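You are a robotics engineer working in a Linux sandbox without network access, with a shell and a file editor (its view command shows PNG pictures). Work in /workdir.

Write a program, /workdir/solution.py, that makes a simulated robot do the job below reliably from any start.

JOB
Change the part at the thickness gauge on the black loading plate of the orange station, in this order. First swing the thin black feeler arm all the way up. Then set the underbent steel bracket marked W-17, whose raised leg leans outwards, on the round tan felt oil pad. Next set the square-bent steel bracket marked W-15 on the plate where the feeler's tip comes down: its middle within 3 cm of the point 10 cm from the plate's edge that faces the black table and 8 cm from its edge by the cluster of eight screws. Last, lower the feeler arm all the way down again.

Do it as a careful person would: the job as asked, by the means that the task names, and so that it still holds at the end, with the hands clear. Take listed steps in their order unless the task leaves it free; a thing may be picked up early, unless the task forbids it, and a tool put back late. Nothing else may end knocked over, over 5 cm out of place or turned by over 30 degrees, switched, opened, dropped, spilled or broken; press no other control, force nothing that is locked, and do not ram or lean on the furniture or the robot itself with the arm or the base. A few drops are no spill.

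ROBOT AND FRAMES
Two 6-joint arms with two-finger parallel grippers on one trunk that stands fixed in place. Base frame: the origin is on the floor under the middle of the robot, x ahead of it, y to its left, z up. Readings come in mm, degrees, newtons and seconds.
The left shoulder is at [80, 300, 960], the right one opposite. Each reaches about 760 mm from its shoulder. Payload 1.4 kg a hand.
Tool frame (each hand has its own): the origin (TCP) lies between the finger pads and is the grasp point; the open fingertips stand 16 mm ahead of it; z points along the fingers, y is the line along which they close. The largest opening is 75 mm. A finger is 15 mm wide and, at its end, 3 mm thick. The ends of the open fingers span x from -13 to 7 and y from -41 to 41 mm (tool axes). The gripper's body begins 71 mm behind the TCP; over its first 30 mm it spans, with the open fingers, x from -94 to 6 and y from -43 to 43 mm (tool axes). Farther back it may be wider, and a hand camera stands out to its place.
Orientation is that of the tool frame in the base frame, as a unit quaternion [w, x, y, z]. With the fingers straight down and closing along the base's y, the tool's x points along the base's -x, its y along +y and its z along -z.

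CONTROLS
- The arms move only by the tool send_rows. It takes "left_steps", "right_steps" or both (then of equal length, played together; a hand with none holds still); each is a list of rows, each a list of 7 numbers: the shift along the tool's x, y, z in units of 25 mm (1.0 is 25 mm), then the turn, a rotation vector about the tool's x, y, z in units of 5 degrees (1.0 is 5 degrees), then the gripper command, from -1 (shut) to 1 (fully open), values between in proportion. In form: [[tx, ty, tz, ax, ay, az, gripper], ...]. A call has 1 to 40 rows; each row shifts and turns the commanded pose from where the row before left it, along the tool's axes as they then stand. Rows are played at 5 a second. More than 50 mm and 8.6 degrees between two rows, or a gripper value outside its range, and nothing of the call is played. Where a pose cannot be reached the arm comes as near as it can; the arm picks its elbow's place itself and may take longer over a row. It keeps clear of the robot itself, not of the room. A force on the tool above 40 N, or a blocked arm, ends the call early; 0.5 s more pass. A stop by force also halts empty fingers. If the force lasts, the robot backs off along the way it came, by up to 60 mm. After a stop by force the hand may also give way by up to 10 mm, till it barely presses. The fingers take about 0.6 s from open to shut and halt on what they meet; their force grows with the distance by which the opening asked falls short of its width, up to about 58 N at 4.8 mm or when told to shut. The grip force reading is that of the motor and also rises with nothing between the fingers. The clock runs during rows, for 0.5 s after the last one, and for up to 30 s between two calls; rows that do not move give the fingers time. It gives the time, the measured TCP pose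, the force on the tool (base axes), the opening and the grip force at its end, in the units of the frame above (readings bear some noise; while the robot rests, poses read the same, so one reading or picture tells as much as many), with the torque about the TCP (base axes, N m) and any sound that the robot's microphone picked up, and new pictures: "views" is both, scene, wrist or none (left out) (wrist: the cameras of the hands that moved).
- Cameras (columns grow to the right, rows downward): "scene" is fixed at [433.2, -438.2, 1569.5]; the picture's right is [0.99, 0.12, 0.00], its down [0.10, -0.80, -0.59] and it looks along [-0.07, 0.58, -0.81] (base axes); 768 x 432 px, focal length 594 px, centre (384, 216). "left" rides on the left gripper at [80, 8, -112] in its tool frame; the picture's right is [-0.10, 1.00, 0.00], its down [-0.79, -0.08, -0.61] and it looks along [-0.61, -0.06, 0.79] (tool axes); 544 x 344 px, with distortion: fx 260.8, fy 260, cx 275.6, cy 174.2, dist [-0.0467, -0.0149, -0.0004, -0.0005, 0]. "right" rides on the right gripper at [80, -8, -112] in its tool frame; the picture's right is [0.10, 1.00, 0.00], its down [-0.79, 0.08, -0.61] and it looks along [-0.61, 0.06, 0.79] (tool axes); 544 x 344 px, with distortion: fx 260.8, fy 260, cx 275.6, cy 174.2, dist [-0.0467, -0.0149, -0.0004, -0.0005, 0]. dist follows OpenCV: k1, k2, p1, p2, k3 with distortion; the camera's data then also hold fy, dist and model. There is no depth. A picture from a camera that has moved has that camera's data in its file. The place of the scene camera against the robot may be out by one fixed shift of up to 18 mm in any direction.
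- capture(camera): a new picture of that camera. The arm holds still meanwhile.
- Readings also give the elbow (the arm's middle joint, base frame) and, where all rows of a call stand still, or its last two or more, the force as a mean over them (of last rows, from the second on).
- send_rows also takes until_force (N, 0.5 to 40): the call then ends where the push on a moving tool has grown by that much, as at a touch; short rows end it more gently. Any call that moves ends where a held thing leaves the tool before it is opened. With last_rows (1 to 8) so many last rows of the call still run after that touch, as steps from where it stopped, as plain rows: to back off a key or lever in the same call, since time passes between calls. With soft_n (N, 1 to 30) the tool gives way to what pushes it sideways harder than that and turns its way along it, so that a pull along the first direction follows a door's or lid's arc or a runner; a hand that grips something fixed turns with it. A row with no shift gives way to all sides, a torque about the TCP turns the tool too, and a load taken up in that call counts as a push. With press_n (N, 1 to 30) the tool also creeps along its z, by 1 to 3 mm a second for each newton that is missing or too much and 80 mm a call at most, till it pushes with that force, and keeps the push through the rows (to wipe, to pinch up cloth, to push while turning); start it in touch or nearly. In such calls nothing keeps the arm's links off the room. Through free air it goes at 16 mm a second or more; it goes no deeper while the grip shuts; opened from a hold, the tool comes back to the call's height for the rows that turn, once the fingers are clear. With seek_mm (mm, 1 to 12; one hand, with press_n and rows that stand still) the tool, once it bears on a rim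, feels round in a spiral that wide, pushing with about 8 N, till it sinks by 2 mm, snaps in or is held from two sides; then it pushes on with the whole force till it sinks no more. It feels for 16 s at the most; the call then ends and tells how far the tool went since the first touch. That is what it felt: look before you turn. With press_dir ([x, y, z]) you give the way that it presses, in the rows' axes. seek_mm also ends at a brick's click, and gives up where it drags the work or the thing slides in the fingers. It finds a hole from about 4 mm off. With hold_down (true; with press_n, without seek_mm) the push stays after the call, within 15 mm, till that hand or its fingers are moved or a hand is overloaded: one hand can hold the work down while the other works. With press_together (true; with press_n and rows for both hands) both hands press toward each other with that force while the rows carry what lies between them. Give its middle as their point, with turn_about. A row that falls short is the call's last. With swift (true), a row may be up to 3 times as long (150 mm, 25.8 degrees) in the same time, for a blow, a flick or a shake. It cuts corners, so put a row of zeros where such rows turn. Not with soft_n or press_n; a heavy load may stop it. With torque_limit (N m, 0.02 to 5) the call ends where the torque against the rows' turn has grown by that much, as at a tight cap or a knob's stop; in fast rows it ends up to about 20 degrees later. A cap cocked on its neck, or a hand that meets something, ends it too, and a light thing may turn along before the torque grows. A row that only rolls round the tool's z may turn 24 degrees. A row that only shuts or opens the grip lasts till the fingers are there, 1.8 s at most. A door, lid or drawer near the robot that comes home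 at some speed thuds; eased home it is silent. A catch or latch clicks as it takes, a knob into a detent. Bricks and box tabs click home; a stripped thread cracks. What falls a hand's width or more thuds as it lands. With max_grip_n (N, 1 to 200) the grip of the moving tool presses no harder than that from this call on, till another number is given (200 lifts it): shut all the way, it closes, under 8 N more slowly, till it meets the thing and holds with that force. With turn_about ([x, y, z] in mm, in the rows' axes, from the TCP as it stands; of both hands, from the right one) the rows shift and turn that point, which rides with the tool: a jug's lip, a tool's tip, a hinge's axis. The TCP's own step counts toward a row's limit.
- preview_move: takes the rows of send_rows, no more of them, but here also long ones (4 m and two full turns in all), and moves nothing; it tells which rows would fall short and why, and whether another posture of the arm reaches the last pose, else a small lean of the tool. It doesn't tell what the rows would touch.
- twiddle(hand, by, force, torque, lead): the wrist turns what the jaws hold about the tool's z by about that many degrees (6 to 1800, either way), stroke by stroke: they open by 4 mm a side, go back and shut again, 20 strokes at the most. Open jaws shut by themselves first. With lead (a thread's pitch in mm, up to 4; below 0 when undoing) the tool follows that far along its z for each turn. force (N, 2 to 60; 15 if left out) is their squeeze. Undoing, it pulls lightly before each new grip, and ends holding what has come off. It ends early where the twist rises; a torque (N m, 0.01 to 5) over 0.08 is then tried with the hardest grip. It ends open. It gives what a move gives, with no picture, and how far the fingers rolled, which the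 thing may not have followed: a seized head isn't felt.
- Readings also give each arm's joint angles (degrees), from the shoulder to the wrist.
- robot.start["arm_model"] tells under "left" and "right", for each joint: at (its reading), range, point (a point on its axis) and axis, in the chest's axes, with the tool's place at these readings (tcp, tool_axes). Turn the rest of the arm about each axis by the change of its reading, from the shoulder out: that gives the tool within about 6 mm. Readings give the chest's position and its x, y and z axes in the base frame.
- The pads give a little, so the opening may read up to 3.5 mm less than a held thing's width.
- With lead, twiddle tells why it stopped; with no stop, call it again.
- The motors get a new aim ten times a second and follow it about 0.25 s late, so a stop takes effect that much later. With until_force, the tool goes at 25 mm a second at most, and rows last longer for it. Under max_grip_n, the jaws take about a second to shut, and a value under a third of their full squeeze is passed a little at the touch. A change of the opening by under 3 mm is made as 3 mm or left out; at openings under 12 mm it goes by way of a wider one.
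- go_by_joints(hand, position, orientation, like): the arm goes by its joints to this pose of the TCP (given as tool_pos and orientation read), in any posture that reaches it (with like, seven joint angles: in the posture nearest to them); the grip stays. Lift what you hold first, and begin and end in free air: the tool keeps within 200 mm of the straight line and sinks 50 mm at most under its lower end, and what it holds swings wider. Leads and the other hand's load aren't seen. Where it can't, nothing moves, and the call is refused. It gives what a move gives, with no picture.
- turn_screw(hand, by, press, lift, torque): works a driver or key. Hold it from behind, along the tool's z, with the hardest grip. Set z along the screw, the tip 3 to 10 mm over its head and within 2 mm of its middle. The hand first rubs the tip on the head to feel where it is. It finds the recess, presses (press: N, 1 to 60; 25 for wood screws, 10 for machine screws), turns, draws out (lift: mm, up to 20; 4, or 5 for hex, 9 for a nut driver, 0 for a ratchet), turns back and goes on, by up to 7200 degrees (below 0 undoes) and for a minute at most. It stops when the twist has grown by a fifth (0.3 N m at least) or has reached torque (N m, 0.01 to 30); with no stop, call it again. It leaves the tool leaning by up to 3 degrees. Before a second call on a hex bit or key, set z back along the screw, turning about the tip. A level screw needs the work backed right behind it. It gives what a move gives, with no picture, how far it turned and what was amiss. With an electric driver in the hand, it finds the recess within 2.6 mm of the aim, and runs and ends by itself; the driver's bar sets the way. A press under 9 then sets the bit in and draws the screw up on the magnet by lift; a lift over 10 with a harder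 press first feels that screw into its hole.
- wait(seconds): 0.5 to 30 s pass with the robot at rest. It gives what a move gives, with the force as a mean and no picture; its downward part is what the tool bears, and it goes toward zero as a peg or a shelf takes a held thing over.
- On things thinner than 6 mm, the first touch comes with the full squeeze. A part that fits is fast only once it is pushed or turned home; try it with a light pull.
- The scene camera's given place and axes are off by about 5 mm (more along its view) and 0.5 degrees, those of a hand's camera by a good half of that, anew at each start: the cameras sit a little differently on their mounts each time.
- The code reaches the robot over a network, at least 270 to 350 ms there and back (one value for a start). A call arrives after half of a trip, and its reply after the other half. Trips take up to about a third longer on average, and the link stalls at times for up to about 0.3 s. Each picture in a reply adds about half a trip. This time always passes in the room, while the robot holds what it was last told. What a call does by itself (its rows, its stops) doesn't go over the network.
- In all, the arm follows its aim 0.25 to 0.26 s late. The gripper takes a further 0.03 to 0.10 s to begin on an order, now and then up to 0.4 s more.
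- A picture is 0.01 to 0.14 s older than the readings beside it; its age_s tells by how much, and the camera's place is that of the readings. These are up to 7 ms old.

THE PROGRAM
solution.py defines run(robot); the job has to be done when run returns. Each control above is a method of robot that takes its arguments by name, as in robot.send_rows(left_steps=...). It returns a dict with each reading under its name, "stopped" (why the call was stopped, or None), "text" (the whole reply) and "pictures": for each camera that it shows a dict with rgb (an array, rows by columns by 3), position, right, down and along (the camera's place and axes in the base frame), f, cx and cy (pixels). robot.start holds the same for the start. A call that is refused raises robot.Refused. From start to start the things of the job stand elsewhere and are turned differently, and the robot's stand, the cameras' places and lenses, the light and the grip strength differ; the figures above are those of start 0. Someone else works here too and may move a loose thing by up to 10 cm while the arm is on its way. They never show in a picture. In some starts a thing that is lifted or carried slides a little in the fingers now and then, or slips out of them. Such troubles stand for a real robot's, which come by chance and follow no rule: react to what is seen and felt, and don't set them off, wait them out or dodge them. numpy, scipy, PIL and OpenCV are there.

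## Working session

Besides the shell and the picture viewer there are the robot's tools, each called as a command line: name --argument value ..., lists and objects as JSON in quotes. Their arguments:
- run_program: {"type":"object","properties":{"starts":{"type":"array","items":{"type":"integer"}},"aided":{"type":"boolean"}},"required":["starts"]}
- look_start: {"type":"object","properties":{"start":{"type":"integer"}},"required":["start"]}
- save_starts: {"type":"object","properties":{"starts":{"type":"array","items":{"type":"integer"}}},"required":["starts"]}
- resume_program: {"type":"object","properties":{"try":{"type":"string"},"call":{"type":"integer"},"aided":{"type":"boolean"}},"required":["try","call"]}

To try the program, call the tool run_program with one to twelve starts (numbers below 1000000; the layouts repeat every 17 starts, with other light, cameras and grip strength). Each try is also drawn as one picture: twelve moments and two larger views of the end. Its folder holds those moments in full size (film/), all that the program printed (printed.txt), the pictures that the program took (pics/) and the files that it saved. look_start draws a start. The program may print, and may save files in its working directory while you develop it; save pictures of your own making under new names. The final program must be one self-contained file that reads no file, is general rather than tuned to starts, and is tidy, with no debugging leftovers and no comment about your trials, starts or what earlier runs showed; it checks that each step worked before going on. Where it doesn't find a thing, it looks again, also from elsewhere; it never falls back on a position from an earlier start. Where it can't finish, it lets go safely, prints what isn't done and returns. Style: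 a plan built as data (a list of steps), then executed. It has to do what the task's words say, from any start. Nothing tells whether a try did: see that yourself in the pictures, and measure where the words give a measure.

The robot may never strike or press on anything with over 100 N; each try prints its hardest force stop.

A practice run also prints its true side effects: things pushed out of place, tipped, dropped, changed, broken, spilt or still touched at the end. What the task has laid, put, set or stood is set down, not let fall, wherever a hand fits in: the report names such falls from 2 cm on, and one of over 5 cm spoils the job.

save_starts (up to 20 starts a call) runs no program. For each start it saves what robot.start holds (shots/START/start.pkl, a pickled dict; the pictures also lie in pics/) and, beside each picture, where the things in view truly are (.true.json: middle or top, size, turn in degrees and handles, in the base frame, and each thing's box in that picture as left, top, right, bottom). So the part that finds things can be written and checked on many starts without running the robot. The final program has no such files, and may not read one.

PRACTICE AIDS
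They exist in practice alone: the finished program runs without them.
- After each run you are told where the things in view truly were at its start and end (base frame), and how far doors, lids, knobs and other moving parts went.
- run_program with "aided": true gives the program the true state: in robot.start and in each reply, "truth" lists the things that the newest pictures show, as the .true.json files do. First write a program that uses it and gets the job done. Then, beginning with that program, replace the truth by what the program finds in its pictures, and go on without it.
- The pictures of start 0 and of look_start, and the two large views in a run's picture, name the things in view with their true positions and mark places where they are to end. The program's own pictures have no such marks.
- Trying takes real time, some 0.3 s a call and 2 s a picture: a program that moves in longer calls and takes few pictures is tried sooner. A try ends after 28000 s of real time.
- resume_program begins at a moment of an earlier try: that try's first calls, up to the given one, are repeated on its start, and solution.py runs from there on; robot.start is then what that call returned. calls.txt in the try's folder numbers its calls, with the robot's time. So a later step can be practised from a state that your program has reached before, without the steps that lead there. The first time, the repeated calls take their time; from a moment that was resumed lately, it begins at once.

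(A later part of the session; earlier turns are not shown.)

View /tmp/m0.png

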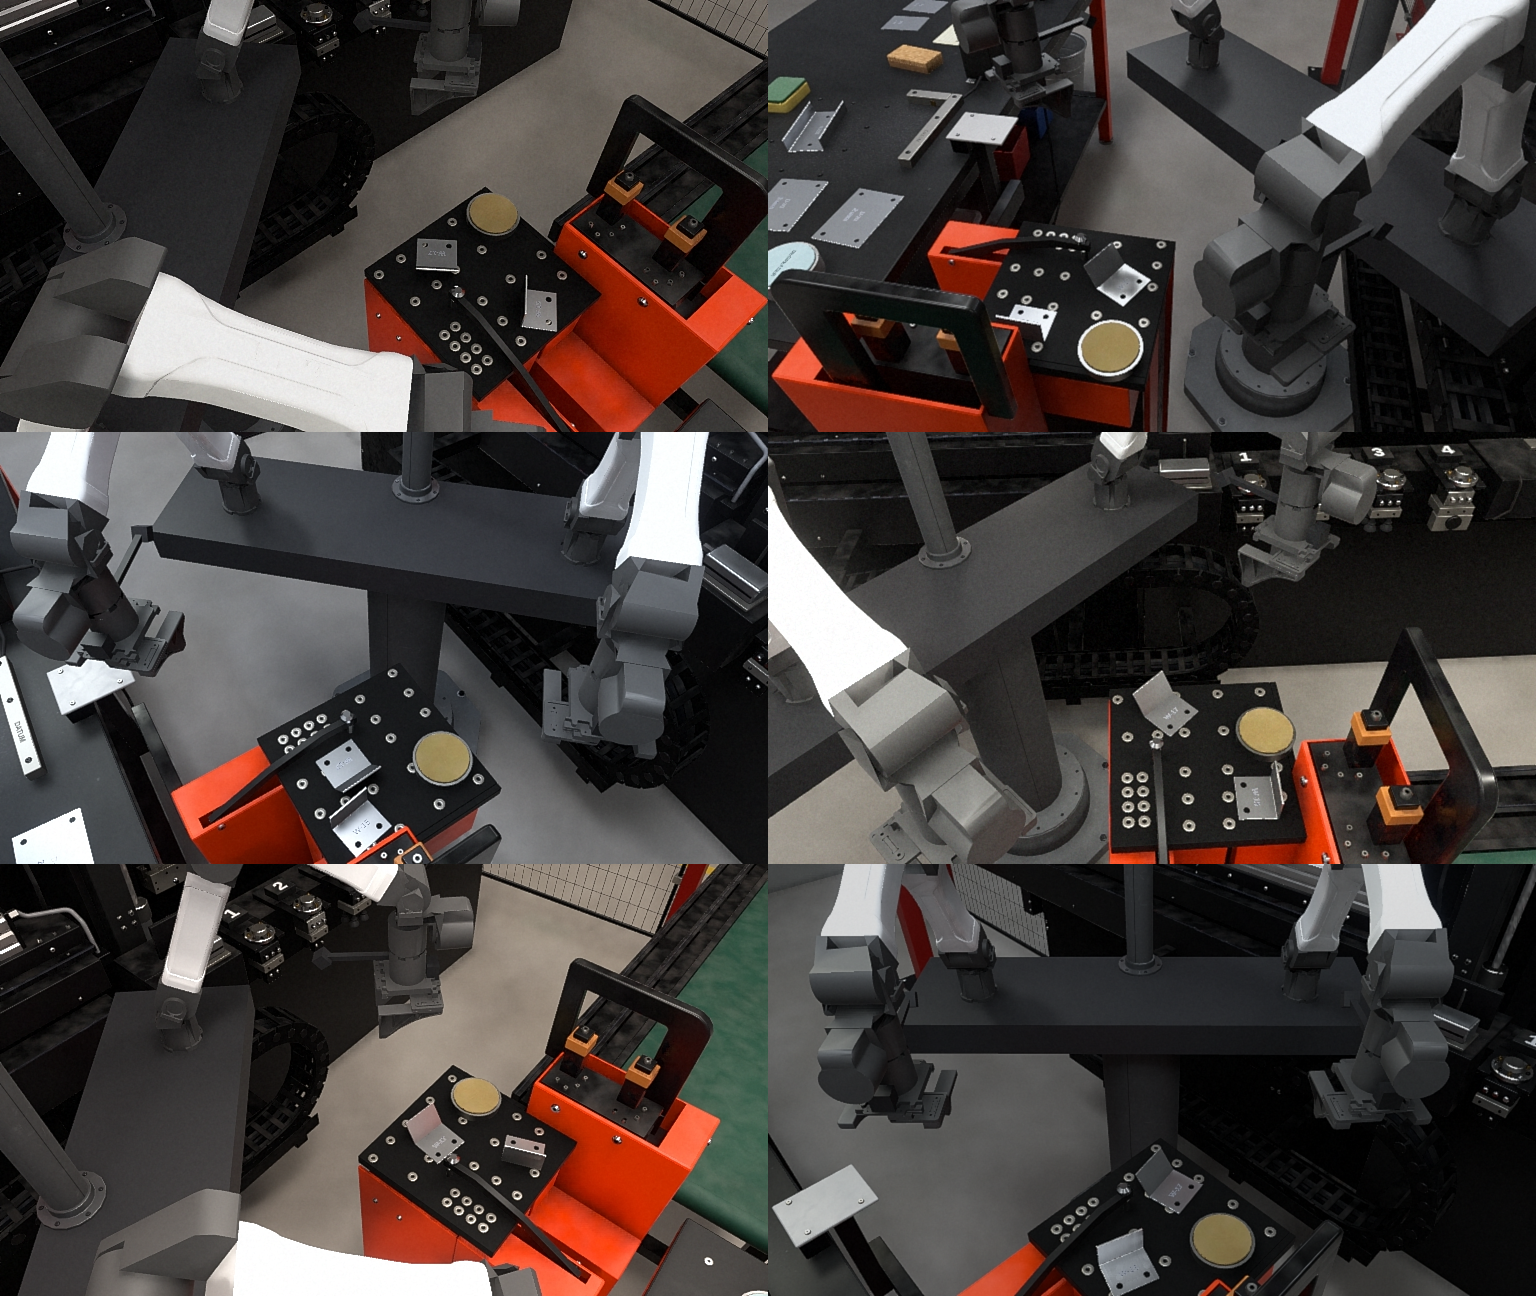

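View /tmp/m1.png

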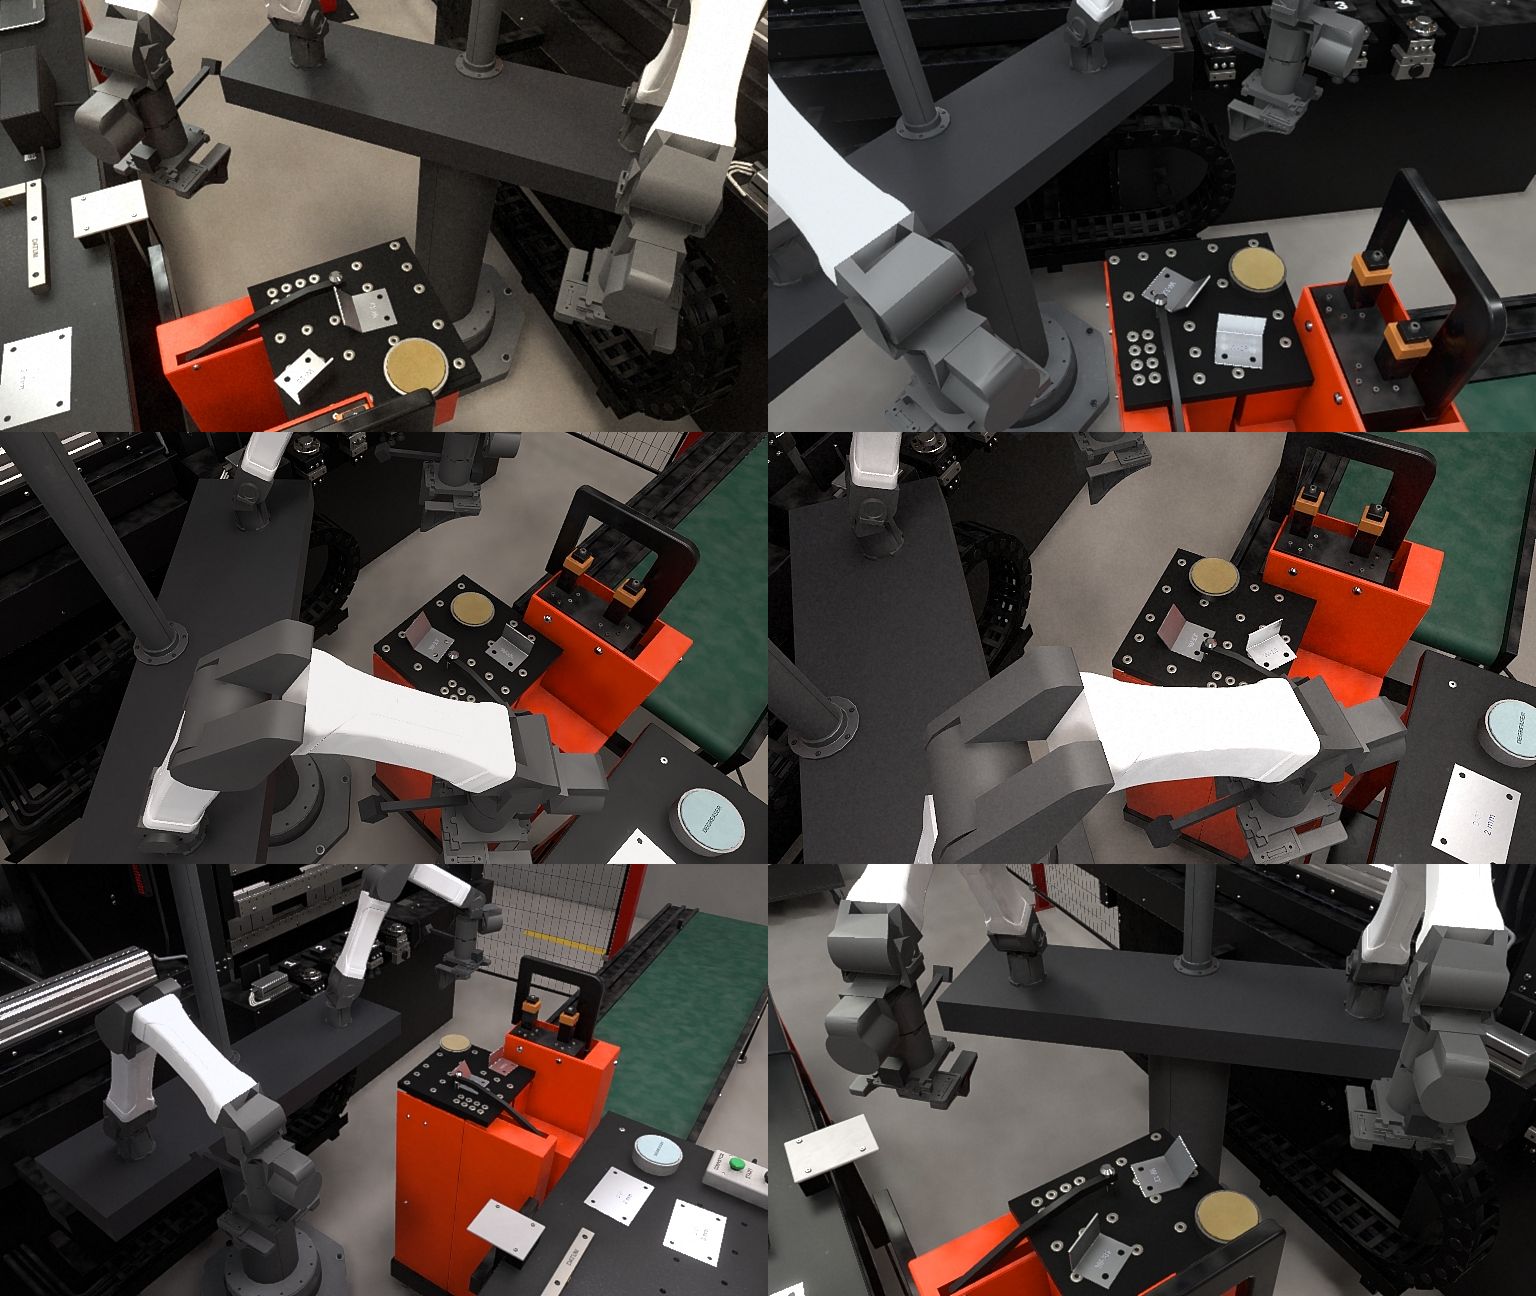

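View /tmp/m2.png

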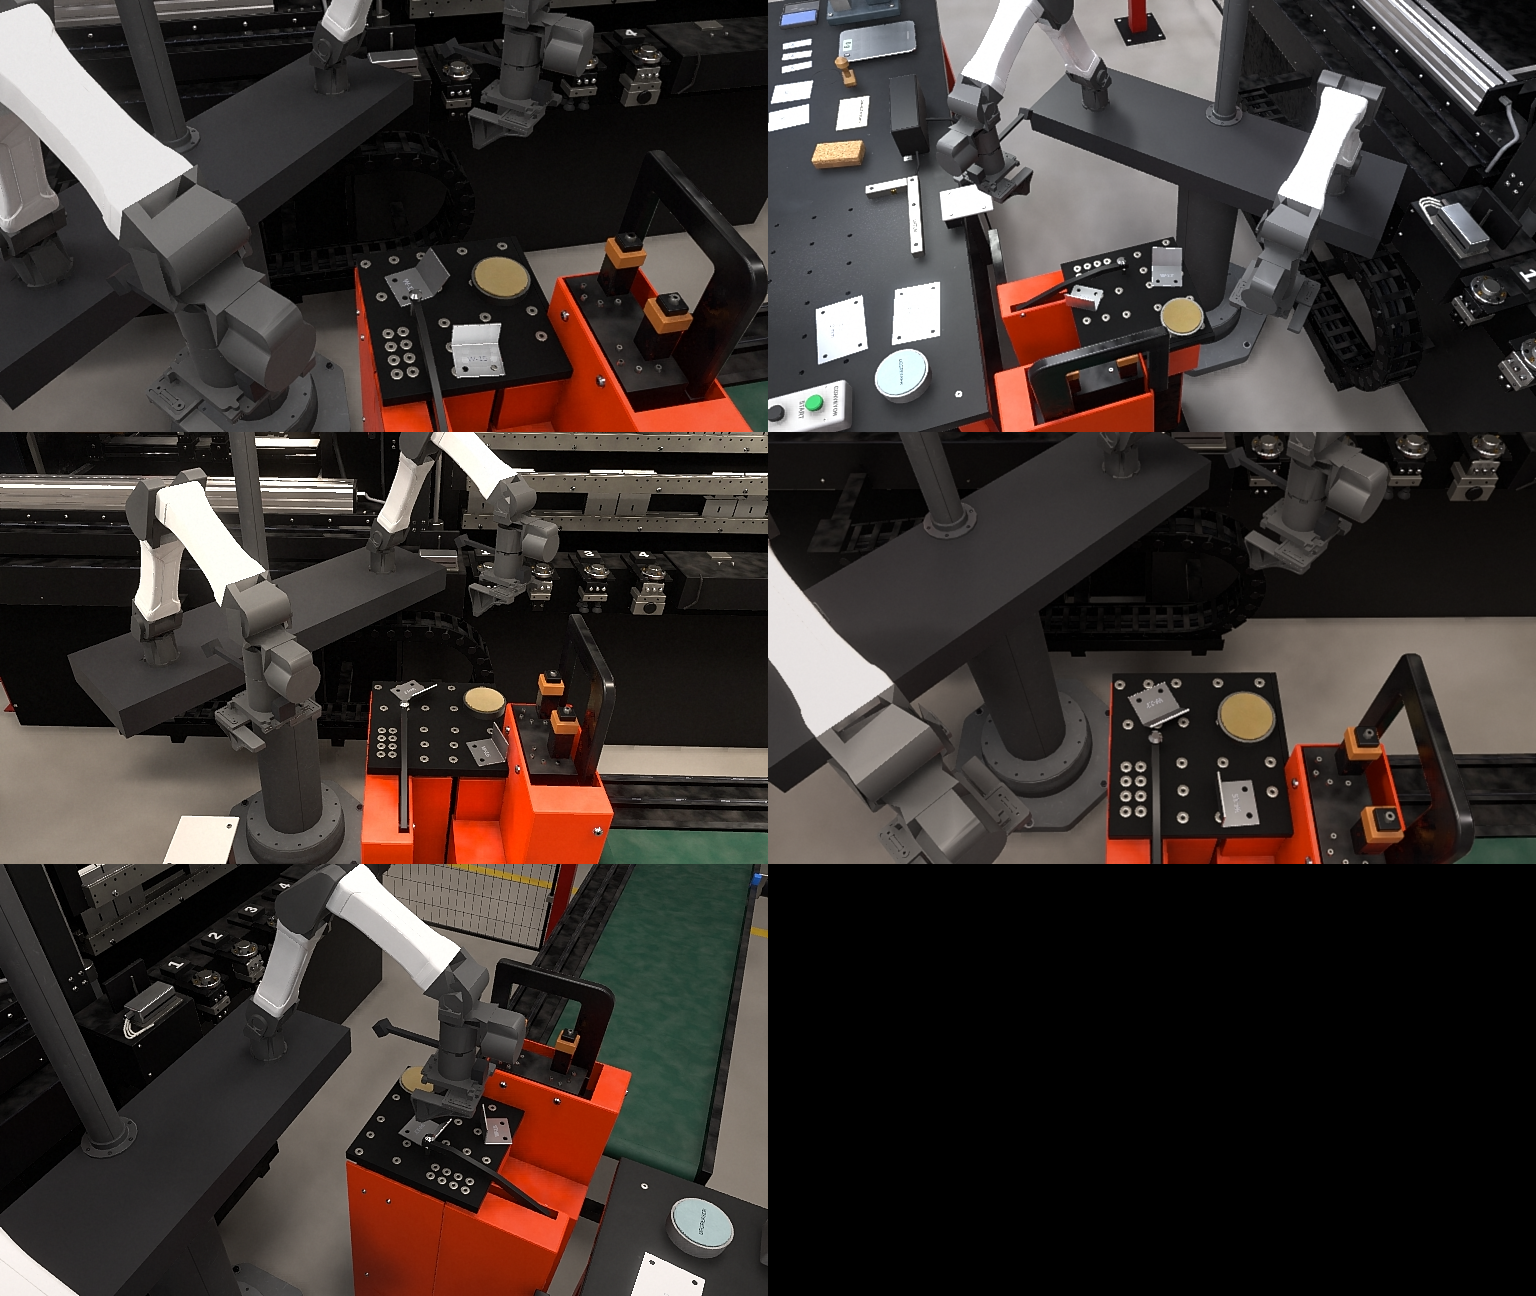

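```bash
cd /workdir; mkdir -p dev; cat > dev/common.py <<'E'
import pickle,json,numpy as np,cv2
def load(s):
    d=pickle.load(open(f'/workdir/shots/{s}/start.pkl','rb'))
    t=json.load(open(f'/workdir/shots/{s}/pics/000_scene.true.json'))
    return d,{th['name']:th for th in t['things']}
def proj(c,P):
    P=np.asarray(P,float)-c['position']
    x=P@np.array(c['right']);y=P@np.array(c['down']);z=P@np.array(c['along'])
    x=x/z;y=y/z
    if 'dist' in c:
        k1,k2,p1,p2,k3=c['dist'];r2=x*x+y*y
        k=1+k1*r2+k2*r2**2+k3*r2**3
        x,y=x*k+2*p1*x*y+p2*(r2+2*x*x),y*k+p1*(r2+2*y*y)+2*p2*x*y
    return np.stack([c['cx']+c['f']*x,c['cy']+c.get('fy',c['f'])*y],-1)
def frame(T):
    a=T['thickness feeler arm'];ax=np.array(a['axis']);ax/=np.linalg.norm(ax)
    R=np.array([ax,np.cross([0,0,1],ax),[0,0,1]]).T
    o=np.array(a['pivot'],float);o[2]=800
    return R,o
E
cat > dev/ortho.py <<'E'
from common import *
ims=[]
for s in [3,4,7,15,12,2]:
    d,T=load(s);R,o=frame(T);c=d['pictures']['scene']
    u,v=np.meshgrid(np.arange(-100,260,0.6),np.arange(360,-40,-0.6))
    P=np.stack([u,v,0*u],-1)@R.T+o
    p=proj(c,P).astype(np.float32)
    ims.append(cv2.remap(c['rgb'],p[...,0],p[...,1],cv2.INTER_CUBIC))
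im=np.vstack([np.hstack(ims[:3]),np.hstack(ims[3:])])
im=(255*(im/255.)**0.6).astype(np.uint8)
cv2.imwrite('/tmp/o.png',im[...,::-1])
for s in range(17):
    d,T=load(s);R,o=frame(T);y0=np.degrees(np.arctan2(R[1,0],R[0,0]))
    print(s,[(k[:5],np.round((np.array(T[k].get('centre',T[k].get('top')))-o)@R)[:2].tolist(),round((T[k].get('yaw',0)-y0+180)%360-180)) for k in ['underbent steel bracket','steel angle bracket','felt oil pad','thickness feeler spot']])
d,T=load(0);R,o=frame(T);print((np.array([495,-42,800])-o)@R)
E
cd dev; python3 ortho.py
```

```text
0 [('under', [30.0, 286.0], 137), ('steel', [88.0, 134.0], 42), ('felt ', [148.0, 288.0], 78), ('thick', [16.0, 240.0], 0)]
1 [('under', [33.0, 273.0], 151), ('steel', [127.0, 173.0], -92), ('felt ', [153.0, 292.0], 103), ('thick', [18.0, 240.0], 0)]
2 [('under', [51.0, 181.0], -87), ('steel', [131.0, 155.0], 99), ('felt ', [112.0, 296.0], 83), ('thick', [17.0, 240.0], 0)]
3 [('under', [18.0, 298.0], 43), ('steel', [124.0, 151.0], -92), ('felt ', [152.0, 243.0], 171), ('thick', [16.0, 240.0], 0)]
4 [('under', [38.0, 272.0], -7), ('steel', [105.0, 151.0], 112), ('felt ', [141.0, 264.0], -97), ('thick', [17.0, 240.0], 0)]
5 [('under', [16.0, 281.0], 101), ('steel', [73.0, 152.0], 71), ('felt ', [131.0, 261.0], -43), ('thick', [18.0, 240.0], 0)]
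6 [('under', [42.0, 238.0], 174), ('steel', [102.0, 132.0], -64), ('felt ', [150.0, 266.0], 107), ('thick', [16.0, 240.0], 0)]
7 [('under', [27.0, 250.0], -133), ('steel', [94.0, 151.0], -16), ('felt ', [148.0, 264.0], -105), ('thick', [16.0, 240.0], 0)]
8 [('under', [15.0, 278.0], 10), ('steel', [95.0, 162.0], -89), ('felt ', [120.0, 265.0], -151), ('thick', [17.0, 240.0], 0)]
9 [('under', [21.0, 257.0], 0), ('steel', [49.0, 130.0], -36), ('felt ', [141.0, 260.0], -135), ('thick', [16.0, 240.0], 0)]
10 [('under', [38.0, 200.0], 1), ('steel', [145.0, 168.0], -5), ('felt ', [145.0, 308.0], -103), ('thick', [17.0, 240.0], 0)]
11 [('under', [13.0, 289.0], -14), ('steel', [83.0, 154.0], 118), ('felt ', [126.0, 308.0], -99), ('thick', [16.0, 240.0], 0)]
12 [('under', [14.0, 269.0], -77), ('steel', [64.0, 130.0], -6), ('felt ', [131.0, 248.0], -83), ('thick', [16.0, 240.0], 0)]
13 [('under', [21.0, 301.0], 72), ('steel', [35.0, 127.0], -121), ('felt ', [138.0, 293.0], -135), ('thick', [17.0, 240.0], 0)]
14 [('under', [18.0, 300.0], -143), ('steel', [143.0, 137.0], -75), ('felt ', [154.0, 266.0], 0), ('thick', [16.0, 240.0], 0)]
15 [('under', [4.0, 279.0], -154), ('steel', [106.0, 136.0], 94), ('felt ', [131.0, 258.0], -126), ('thick', [16.0, 240.0], 0)]
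16 [('under', [42.0, 239.0], 171), ('steel', [104.0, 126.0], 28), ('felt ', [145.0, 296.0], -171), ('thick', [17.0, 240.0], 0)]
[ 12.02081528 200.11121908   0.        ]
```

View /tmp/o.png

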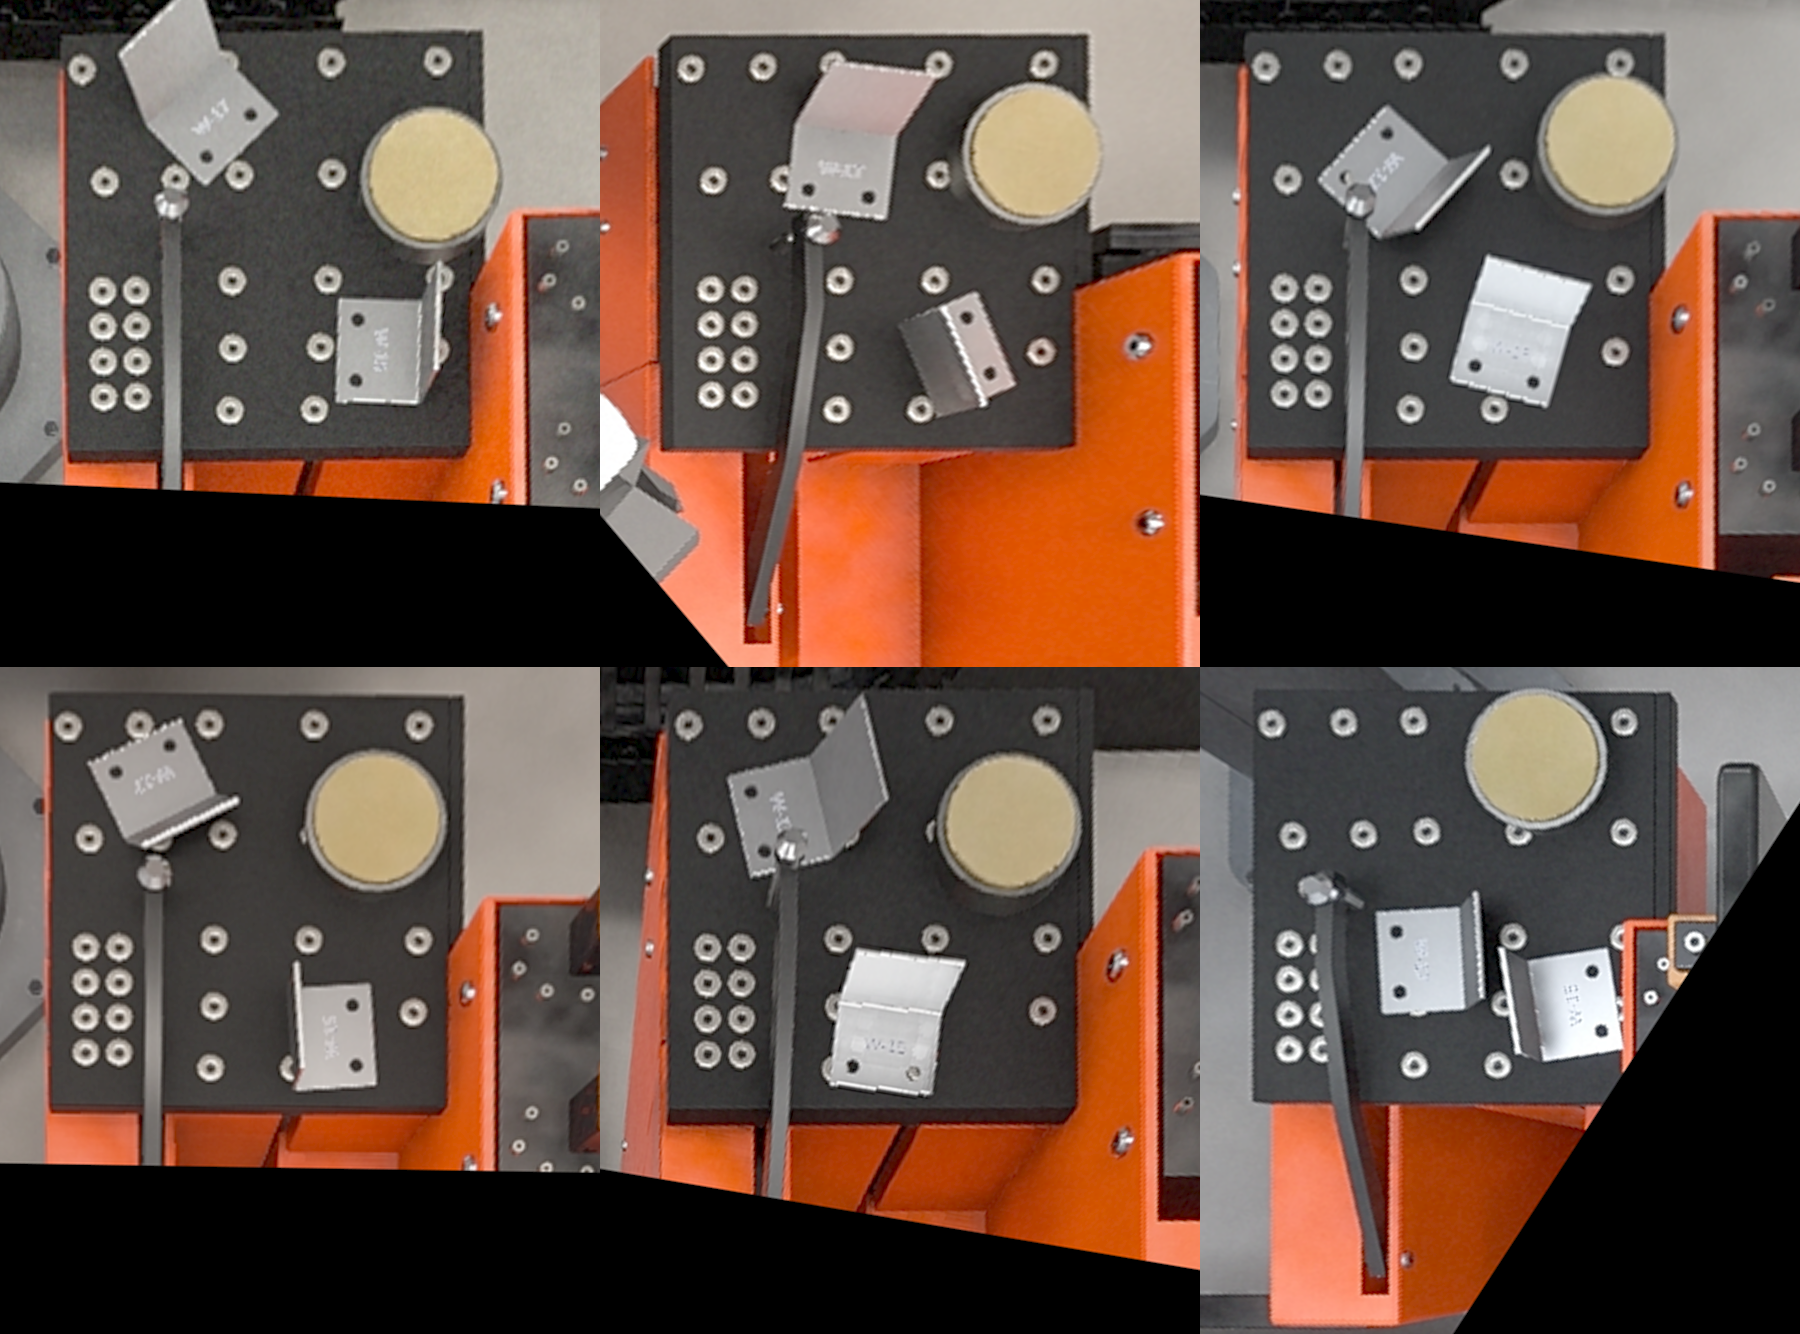

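```bash
cd /workdir/dev; cat > grip.py <<'E'
from common import *
from scipy.spatial.transform import Rotation as Ro
def qR(q): return Ro.from_quat([q[1],q[2],q[3],q[0]]).as_matrix()
ims=[]
for s,h in [(4,'left'),(3,'left'),(14,'left'),(5,'left'),(2,'right'),(6,'right'),(14,'right'),(16,'left')]:
    d,T=load(s);c=d['pictures']['scene']
    R=qR(d[h+'_orientation']);p=np.array(d[h+'_tool_pos'])
    m=proj(c,p+R@[-10,0,-110]);dist=(p+R@[-10,0,-110]-c['position'])@c['along']
    k=450/(330*c['f']/dist)
    M=np.array([[k,0,225-k*m[0]],[0,k,225-k*m[1]]])
    im=cv2.warpAffine(c['rgb'],M,(450,450),flags=cv2.INTER_CUBIC)
    im=(255*(im/255.)**0.6).astype(np.uint8)
    for P in ([0,0,0],[80,8 if h=='left' else -8,-112],[-44,0,-166],[-44,0,-240]):
        q=proj(c,p+R@P)*k+M[:,2];cv2.circle(im,tuple(np.int32(q)),3,(255,0,0),-1)
    ims.append(im)
cv2.imwrite('/tmp/o.png',np.vstack([np.hstack(ims[:4]),np.hstack(ims[4:])])[...,::-1])
d,T=load(3)
im=np.hstack([d['pictures'][h]['rgb'] for h in('left','right')]);im=(255*(im/255.)**0.6).astype(np.uint8)
cv2.imwrite('/tmp/o2.png',cv2.resize(im,None,fx=1.5,fy=1.5)[...,::-1])
E
python3 grip.py
```

```text
(no output)
```

View /tmp/o.png

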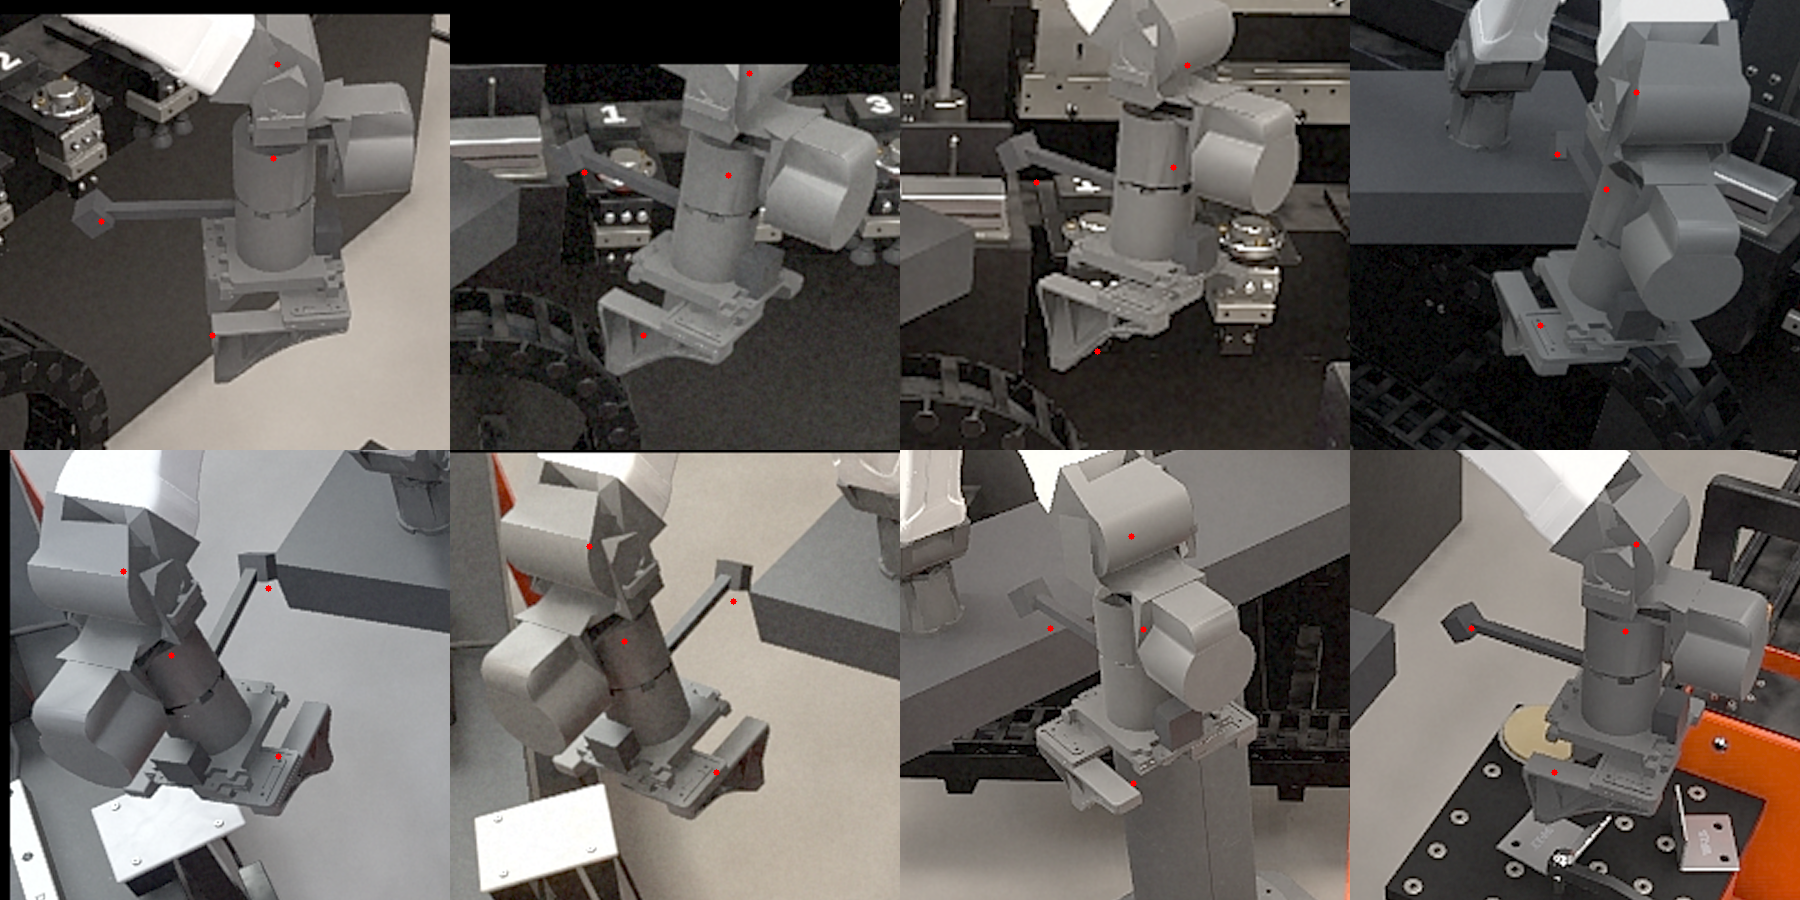

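View /tmp/o2.png

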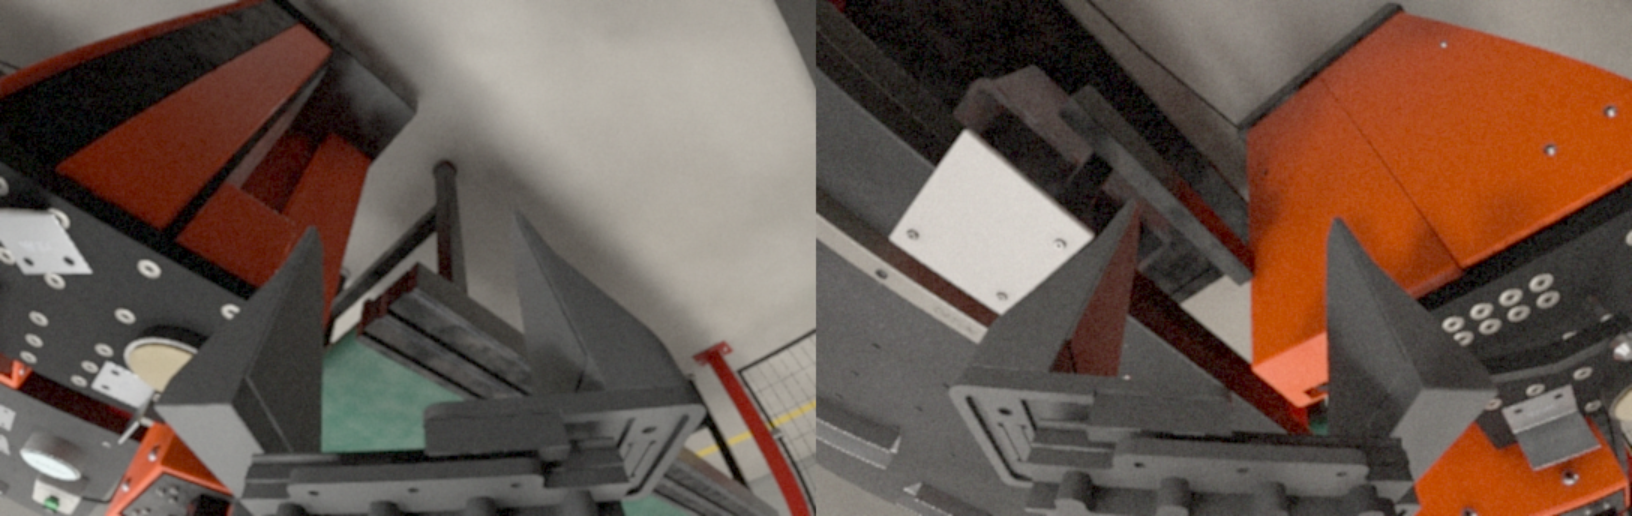

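```bash
cd /workdir/dev; cat > screws0.py <<'E'
from common import *
from scipy.optimize import least_squares
from scipy.spatial.transform import Rotation as Ro
S0=np.array([(-61,320),(-18,321),(25,322),(88,322),(152,322),(-48,253),(-5,254),(34,255),(88,256),(152,256),(28,192),(86,192),(152,192),(28,152),(81,152),(149,149),(26,115),(76,115)]+[(u,v) for u in(-50,-29) for v in (187,166,145,124)],float)
st=0.5
g=np.arange(-11,11.1,st);r=np.hypot(*np.meshgrid(g,g))
tm=cv2.GaussianBlur((((r<8)&(r>3))*1.0).astype(np.float32),(0,0),2)
obs=[];cams=[]
for s in range(17):
    d,T=load(s);R,o=frame(T);c=d['pictures']['scene']
    u,v=np.meshgrid(np.arange(-110,230,st),np.arange(60,390,st))
    P=np.stack([u,v,0*u],-1)@R.T+o
    p=proj(c,P).astype(np.float32)
    im=cv2.remap(c['rgb'].min(2),p[...,0],p[...,1],cv2.INTER_CUBIC).astype(np.float32)
    n=np.pad(cv2.matchTemplate(im,tm,cv2.TM_CCOEFF_NORMED),len(g)//2)
    pk=(n==cv2.dilate(n,np.ones((21,21))))&(n>0.75)
    Q=np.stack([u[pk],v[pk]],1);px=p[pk]
    best=max(((np.linalg.norm(S0[:,None]+(q-s0)-Q,axis=2).min(1)<4).sum(),tuple(q-s0)) for q in Q for s0 in S0 if np.linalg.norm(q-s0)<40)
    D=np.linalg.norm(S0[:,None]+best[1]-Q,axis=2)
    print(s,len(Q),best)
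    for i in range(26):
        if D[i].min()<5: obs.append((s,i,*px[D[i].argmin()]))
    cams.append((c,R,o))
obs=np.array(obs)
def res(x):
    S=np.c_[x[:52].reshape(26,2),np.zeros(26)];out=[]
    for s,(c,R,o) in enumerate(cams):
        e=x[52+6*s:58+6*s];M=Ro.from_rotvec(np.radians(e[3:])).as_matrix()
        c2=dict(c,position=c['position']+e[:3],right=M@c['right'],down=M@c['down'],along=M@c['along'])
        m=obs[obs[:,0]==s]
        out+=[((proj(c2,S[m[:,1].astype(int)]@R.T+o)-m[:,2:])/0.25).ravel(),e[:3]/8,e[3:]/0.35]
    return np.concatenate(out)
r=least_squares(res,np.r_[S0.ravel(),np.zeros(102)],loss='soft_l1')
np.set_printoptions(suppress=True,precision=1,linewidth=150)
print(r.x[:52].reshape(26,2).round(1).tolist());print(r.x[52:].reshape(-1,6));print(np.sqrt(np.mean(r.fun**2)))
E
python3 screws0.py
python3 - <<'E'
import sys; sys.path.insert(0,'/workdir/dev')
from common import *
for s in (10,16,2):
    d,T=load(s); print(d['text']); print(d['arm_model']['left'])
names=set()
for s in range(17):
    d,T=load(s);R,o=frame(T)
    for k,t in T.items():
        if k not in names: names.add(k); print(k,np.round((np.array(t.get('centre',t.get('top')))-o)@R),t.get('size'))
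E
```

```text
0 20 (np.int64(20), (np.float64(24.5), np.float64(4.5)))
1 13 (np.int64(13), (np.float64(-2.5), np.float64(-15.5)))
2 14 (np.int64(14), (np.float64(4.0), np.float64(6.0)))
3 20 (np.int64(20), (np.float64(12.5), np.float64(-0.5)))
4 21 (np.int64(21), (np.float64(16.5), np.float64(-1.0)))
5 12 (np.int64(11), (np.float64(25.0), np.float64(0.5)))
6 14 (np.int64(14), (np.float64(-2.5), np.float64(4.0)))
7 20 (np.int64(20), (np.float64(0.5), np.float64(0.0)))
8 11 (np.int64(11), (np.float64(14.0), np.float64(-2.0)))
9 12 (np.int64(12), (np.float64(11.0), np.float64(3.0)))
10 20 (np.int64(20), (np.float64(17.0), np.float64(11.5)))
11 9 (np.int64(9), (np.float64(7.5), np.float64(11.0)))
12 17 (np.int64(17), (np.float64(16.5), np.float64(4.5)))
13 13 (np.int64(12), (np.float64(3.0), np.float64(4.0)))
14 20 (np.int64(18), (np.float64(3.0), np.float64(20.0)))
15 20 (np.int64(20), (np.float64(1.5), np.float64(4.0)))
16 19 (np.int64(19), (np.float64(10.0), np.float64(-3.5)))
[[-51.8, 320.1], [-8.7, 321.1], [33.5, 322.0], [96.8, 322.3], [160.2, 322.3], [-38.8, 252.7], [3.4, 253.7], [41.8, 255.7], [96.7, 255.8], [160.3, 255.6], [36.7, 192.3], [94.0, 192.5], [160.4, 192.6], [36.7, 152.3], [88.7, 152.2], [157.4, 149.3], [34.8, 115.0], [84.8, 115.0], [-40.8, 187.3], [-40.7, 166.2], [-40.8, 145.1], [-40.7, 123.9], [-20.7, 187.3], [-20.7, 166.2], [-20.6, 144.9], [-20.6, 123.9]]
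[[ -5.2  -0.8  -3.3  -0.5   0.4  -0.5]
 [ -7.6   3.2  -8.    0.4  -0.4  -0.3]
 [  8.4   3.3   3.4  -0.1  -0.1   0.3]
 [ -3.4   0.7  -4.4  -0.2   0.3  -0.5]
 [ -6.5  -5.7   0.    0.1   0.   -0.2]
 [ -5.3  -6.8  -2.8  -0.3   0.4   0.2]
 [  7.3   8.2   0.1  -0.   -0.2   0.3]
 [  4.5   5.6  -2.2   0.1  -0.1   0. ]
 [ -3.3  -3.5   1.9   0.   -0.2   0.5]
 [  0.2  -2.7  -4.1   0.1  -0.1  -0. ]
 [ -0.7   3.8  -0.4  -0.3  -0.1  -0.2]
 [ -0.5  -5.9  -8.   -0.1  -0.2   0.1]
 [ -0.1  -1.2 -10.5   0.    0.3   0.1]
 [ 11.3   0.1  10.1  -0.   -0.3  -0.6]
 [  2.2   4.   -6.5   0.   -0.7   0.1]
 [  6.8   0.4   5.5   0.1  -0.3   0.2]
 [ -2.6  -5.7   2.1   0.2  -0.2   0.2]]
0.4350017656977117
t: 0.0
left_tool_pos: [190.1, 626.5, 890.0]
left_orientation: [0.006, -0.001, 1.0, 0.007]
left_contact_force: [0.4, 0.6, 0.2]
left_ft_torque: [0.0, 0.03, 0.0]
left_width: 75.0
left_finger_force: 0.0
left_joint angles: [-62.0, 23.3, 0.0, 97.0, 58.7, 89.7, -61.9]
left_elbow: [117.8, 410.0, 1202.9]
right_tool_pos: [397.3, -302.6, 884.1]
right_orientation: [0.001, -0.001, 1.0, -0.004]
right_contact_force: [-0.1, -0.8, 0.4]
right_ft_torque: [0.0, -0.03, 0.03]
right_width: 75.0
right_finger_force: 0.0
right_joint angles: [-0.2, 26.8, 0.0, 93.3, 59.8, 90.5, -0.3]
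right_elbow: [198.9, -300.0, 1196.1]
chest position: [0.1, 0.0, 959.9]
chest axes: [[1.0, 0.0, 0.0], [0.0, 1.0, 0.0], [0.0, 0.0, 1.0]]
{'at': [-62.05, 23.26, 0.0, 97.02, 58.72, 89.74, -61.93], 'range': [[-148.0, 173.0], [-88.0, 118.0], [0.0, 0.0], [2.0, 175.0], [-88.0, 88.0], [2.0, 178.0], [-118.0, 118.0]], 'point': [[60.0, 300.0, -40.9], [69.4, 317.7, 0.0], [69.4, 317.7, 0.0], [118.3, 409.7, 242.5], [231.6, 623.4, 170.8], [250.7, 659.4, 97.5], [232.6, 625.0, 61.5]], 'axis': [[0.0, 0.0, -1.0], [-0.8833, 0.4688, 0.0], [0.0, 0.0, 0.0], [-0.8833, 0.4688, 0.0], [-0.8833, 0.4688, 0.0], [0.4687, 0.8832, 0.0174], [-0.0122, -0.0132, 0.9998]], 'slides': [False, False, False, False, False, False, False], 'tcp': [190.2, 626.6, -70.0], 'tool_axes': [[-0.9999, -0.0019, -0.0122], [-0.002, 0.9999, 0.0132], [0.0122, 0.0132, -0.9998]]}
t: 0.0
left_tool_pos: [394.1, 299.6, 887.8]
left_orientation: [-0.006, 0.005, 1.0, 0.003]
left_contact_force: [-0.1, 0.4, -0.5]
left_ft_torque: [0.01, 0.01, 0.01]
left_width: 74.9
left_finger_force: 0.0
left_joint angles: [0.2, 26.6, 0.0, 92.9, 61.2, 90.3, -0.3]
left_elbow: [198.0, 299.2, 1196.1]
right_tool_pos: [397.3, -302.6, 883.9]
right_orientation: [0.0, 0.0, 1.0, -0.003]
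right_contact_force: [-0.2, -0.4, 0.2]
right_ft_torque: [0.02, -0.01, -0.01]
right_width: 74.9
right_finger_force: 0.1
right_joint angles: [-0.2, 26.9, 0.0, 93.3, 59.8, 90.4, -0.3]
right_elbow: [198.9, -299.9, 1196.1]
chest position: [-0.1, -0.0, 960.0]
chest axes: [[1.0, 0.0, 0.0], [0.0, 1.0, 0.0], [0.0, 0.0, 1.0]]
{'at': [0.25, 26.63, 0.0, 92.87, 61.22, 90.28, -0.32], 'range': [[-148.0, 173.0], [-88.0, 118.0], [0.0, 0.0], [2.0, 175.0], [-88.0, 88.0], [2.0, 178.0], [-118.0, 118.0]], 'point': [[60.0, 300.0, -40.9], [80.0, 299.9, 0.0], [80.0, 299.9, 0.0], [198.4, 299.4, 236.0], [441.1, 298.3, 167.5], [479.7, 298.2, 93.1], [439.8, 298.5, 58.3]], 'axis': [[0.0, 0.0, -1.0], [0.0043, 1.0, 0.0], [0.0, 0.0, 0.0], [0.0043, 1.0, 0.0], [0.0043, 1.0, 0.0], [0.9999, -0.0043, -0.0126], [0.0126, -0.0049, 0.9999]], 'slides': [False, False, False, False, False, False, False], 'tcp': [394.1, 299.6, -72.2], 'tool_axes': [[-0.9999, 0.0098, 0.0126], [0.0099, 0.9999, 0.0048], [-0.0126, 0.0049, -0.9999]]}
t: 0.0
left_tool_pos: [393.1, 301.3, 890.1]
left_orientation: [-0.009, 0.0, 1.0, -0.003]
left_contact_force: [0.0, 0.2, 0.3]
left_ft_torque: [-0.02, 0.02, 0.01]
left_width: 74.9
left_finger_force: 0.1
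left_joint angles: [-0.3, 26.6, 0.0, 92.5, 61.9, 89.7, -0.3]
left_elbow: [198.0, 300.9, 1196.0]
right_tool_pos: [397.8, -300.7, 884.5]
right_orientation: [0.002, 0.0, 1.0, 0.003]
right_contact_force: [0.1, 0.5, 0.1]
right_ft_torque: [0.01, -0.01, -0.04]
right_width: 74.9
right_finger_force: 0.1
right_joint angles: [-0.3, 26.7, 0.0, 93.3, 59.7, 89.7, -0.2]
right_elbow: [199.1, -301.0, 1196.1]
chest position: [0.1, 0.1, 959.9]
chest axes: [[1.0, 0.0, 0.0], [0.0, 1.0, 0.0], [0.0, 0.0, 1.0]]
{'at': [-0.27, 26.56, 0.0, 92.47, 61.95, 89.73, -0.26], 'range': [[-148.0, 173.0], [-88.0, 118.0], [0.0, 0.0], [2.0, 175.0], [-88.0, 88.0], [2.0, 178.0], [-118.0, 118.0]], 'point': [[60.0, 300.0, -40.9], [80.0, 300.1, 0.0], [80.0, 300.1, 0.0], [198.0, 300.6, 236.1], [441.4, 301.8, 169.7], [479.6, 302.0, 95.0], [439.5, 301.6, 60.4]], 'axis': [[0.0, 0.0, -1.0], [-0.0048, 1.0, 0.0], [0.0, 0.0, 0.0], [-0.0048, 1.0, 0.0], [-0.0048, 1.0, 0.0], [0.9998, 0.0048, -0.0171], [0.017, 0.0049, 0.9998]], 'slides': [False, False, False, False, False, False, False], 'tcp': [393.3, 301.0, -69.8], 'tool_axes': [[-0.9999, -0.0002, 0.0171], [-0.0003, 1.0, -0.0049], [-0.017, -0.0049, -0.9998]]}
thickness feeler arm [ -1. 114.   8.] None
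underbent steel bracket [ 30. 286.  17.] [60.0, 73.0, 34.0]
felt oil pad [148. 288.   9.] [82.0, 82.0, 19.0]
steel angle bracket [ 88. 134.  20.] [60.0, 50.0, 40.0]
thickness feeler spot [ 16. 240.   0.] [120.0, 120.0]
thin steel cover plate [ -58. -205.  -39.] [130.0, 90.0, 2.0]
third sensor pin [-410. -240.  -33.] None
wide jaw gripper [247. 911. -65.] [68.0, 68.0, 134.0]
degreaser pad [  84. -230.  -24.] [94.0, 94.0, 33.0]
thick steel cover plate [ -64. -349.  -39.] [130.0, 90.0, 3.0]
```

```bash
cd /workdir/dev; cat >> screws0.py <<'E'
out=[]
for s,(c,R,o) in enumerate(cams):
    e=r.x[52+6*s:58+6*s];M=Ro.from_rotvec(np.radians(e[3:])).as_matrix()
    out.append(dict(c,position=(c['position']+e[:3]-o)@R,right=M@c['right']@R,down=M@c['down']@R,along=M@c['along']@R))
pickle.dump(out,open('scenecams.pkl','wb'))
E
python3 screws0.py >/dev/null
cat > tower.py <<'E'
from common import *
import itertools,sys
C=pickle.load(open('scenecams.pkl','rb'))
boxes=[(-62,190,100,340,-15,0),(195,320,-20,215,-100,55),(290,315,20,225,55,210),(-62,25,-35,100,-100,-15)]
def draw(im,c,b,f):
    V=np.array(list(itertools.product(b[0:2],b[2:4],b[4:6])),float);p=f(proj(c,V))
    for i in range(8):
        for k in(1,2,4):
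            if not i&k: cv2.line(im,tuple(np.int32(p[i])),tuple(np.int32(p[i|k])),(0,255,0),1)
ims=[]
for s in [3,4,9,14,16,1]:
    c=C[s];m=proj(c,[160,130,50]);dist=(np.array([160,130,50])-c['position'])@c['along']
    k=620/(560*c['f']/dist)
    M=np.array([[k,0,310-k*m[0]],[0,k,310-k*m[1]]])
    im=cv2.warpAffine(c['rgb'],M,(620,620),flags=cv2.INTER_CUBIC)
    im=(255*(im/255.)**0.6).astype(np.uint8)
    for b in boxes: draw(im,c,b,lambda p:p*k+M[:,2])
    ims.append(im);print(s,c['position'])
cv2.imwrite('/tmp/o.png',np.vstack([np.hstack(ims[:3]),np.hstack(ims[3:])])[...,::-1])
E
python3 tower.py
```

```text
3 [ -25.09303453 -225.98446652  691.76572493]
4 [-432.80573119  -22.91600441  771.41055465]
9 [-462.48072025   87.44777782  765.45021581]
14 [ -23.14107361 -646.81354008  718.20009752]
16 [-614.23195527  -20.14202675  820.74653922]
1 [545.51604867 420.06784586 631.32102717]
```

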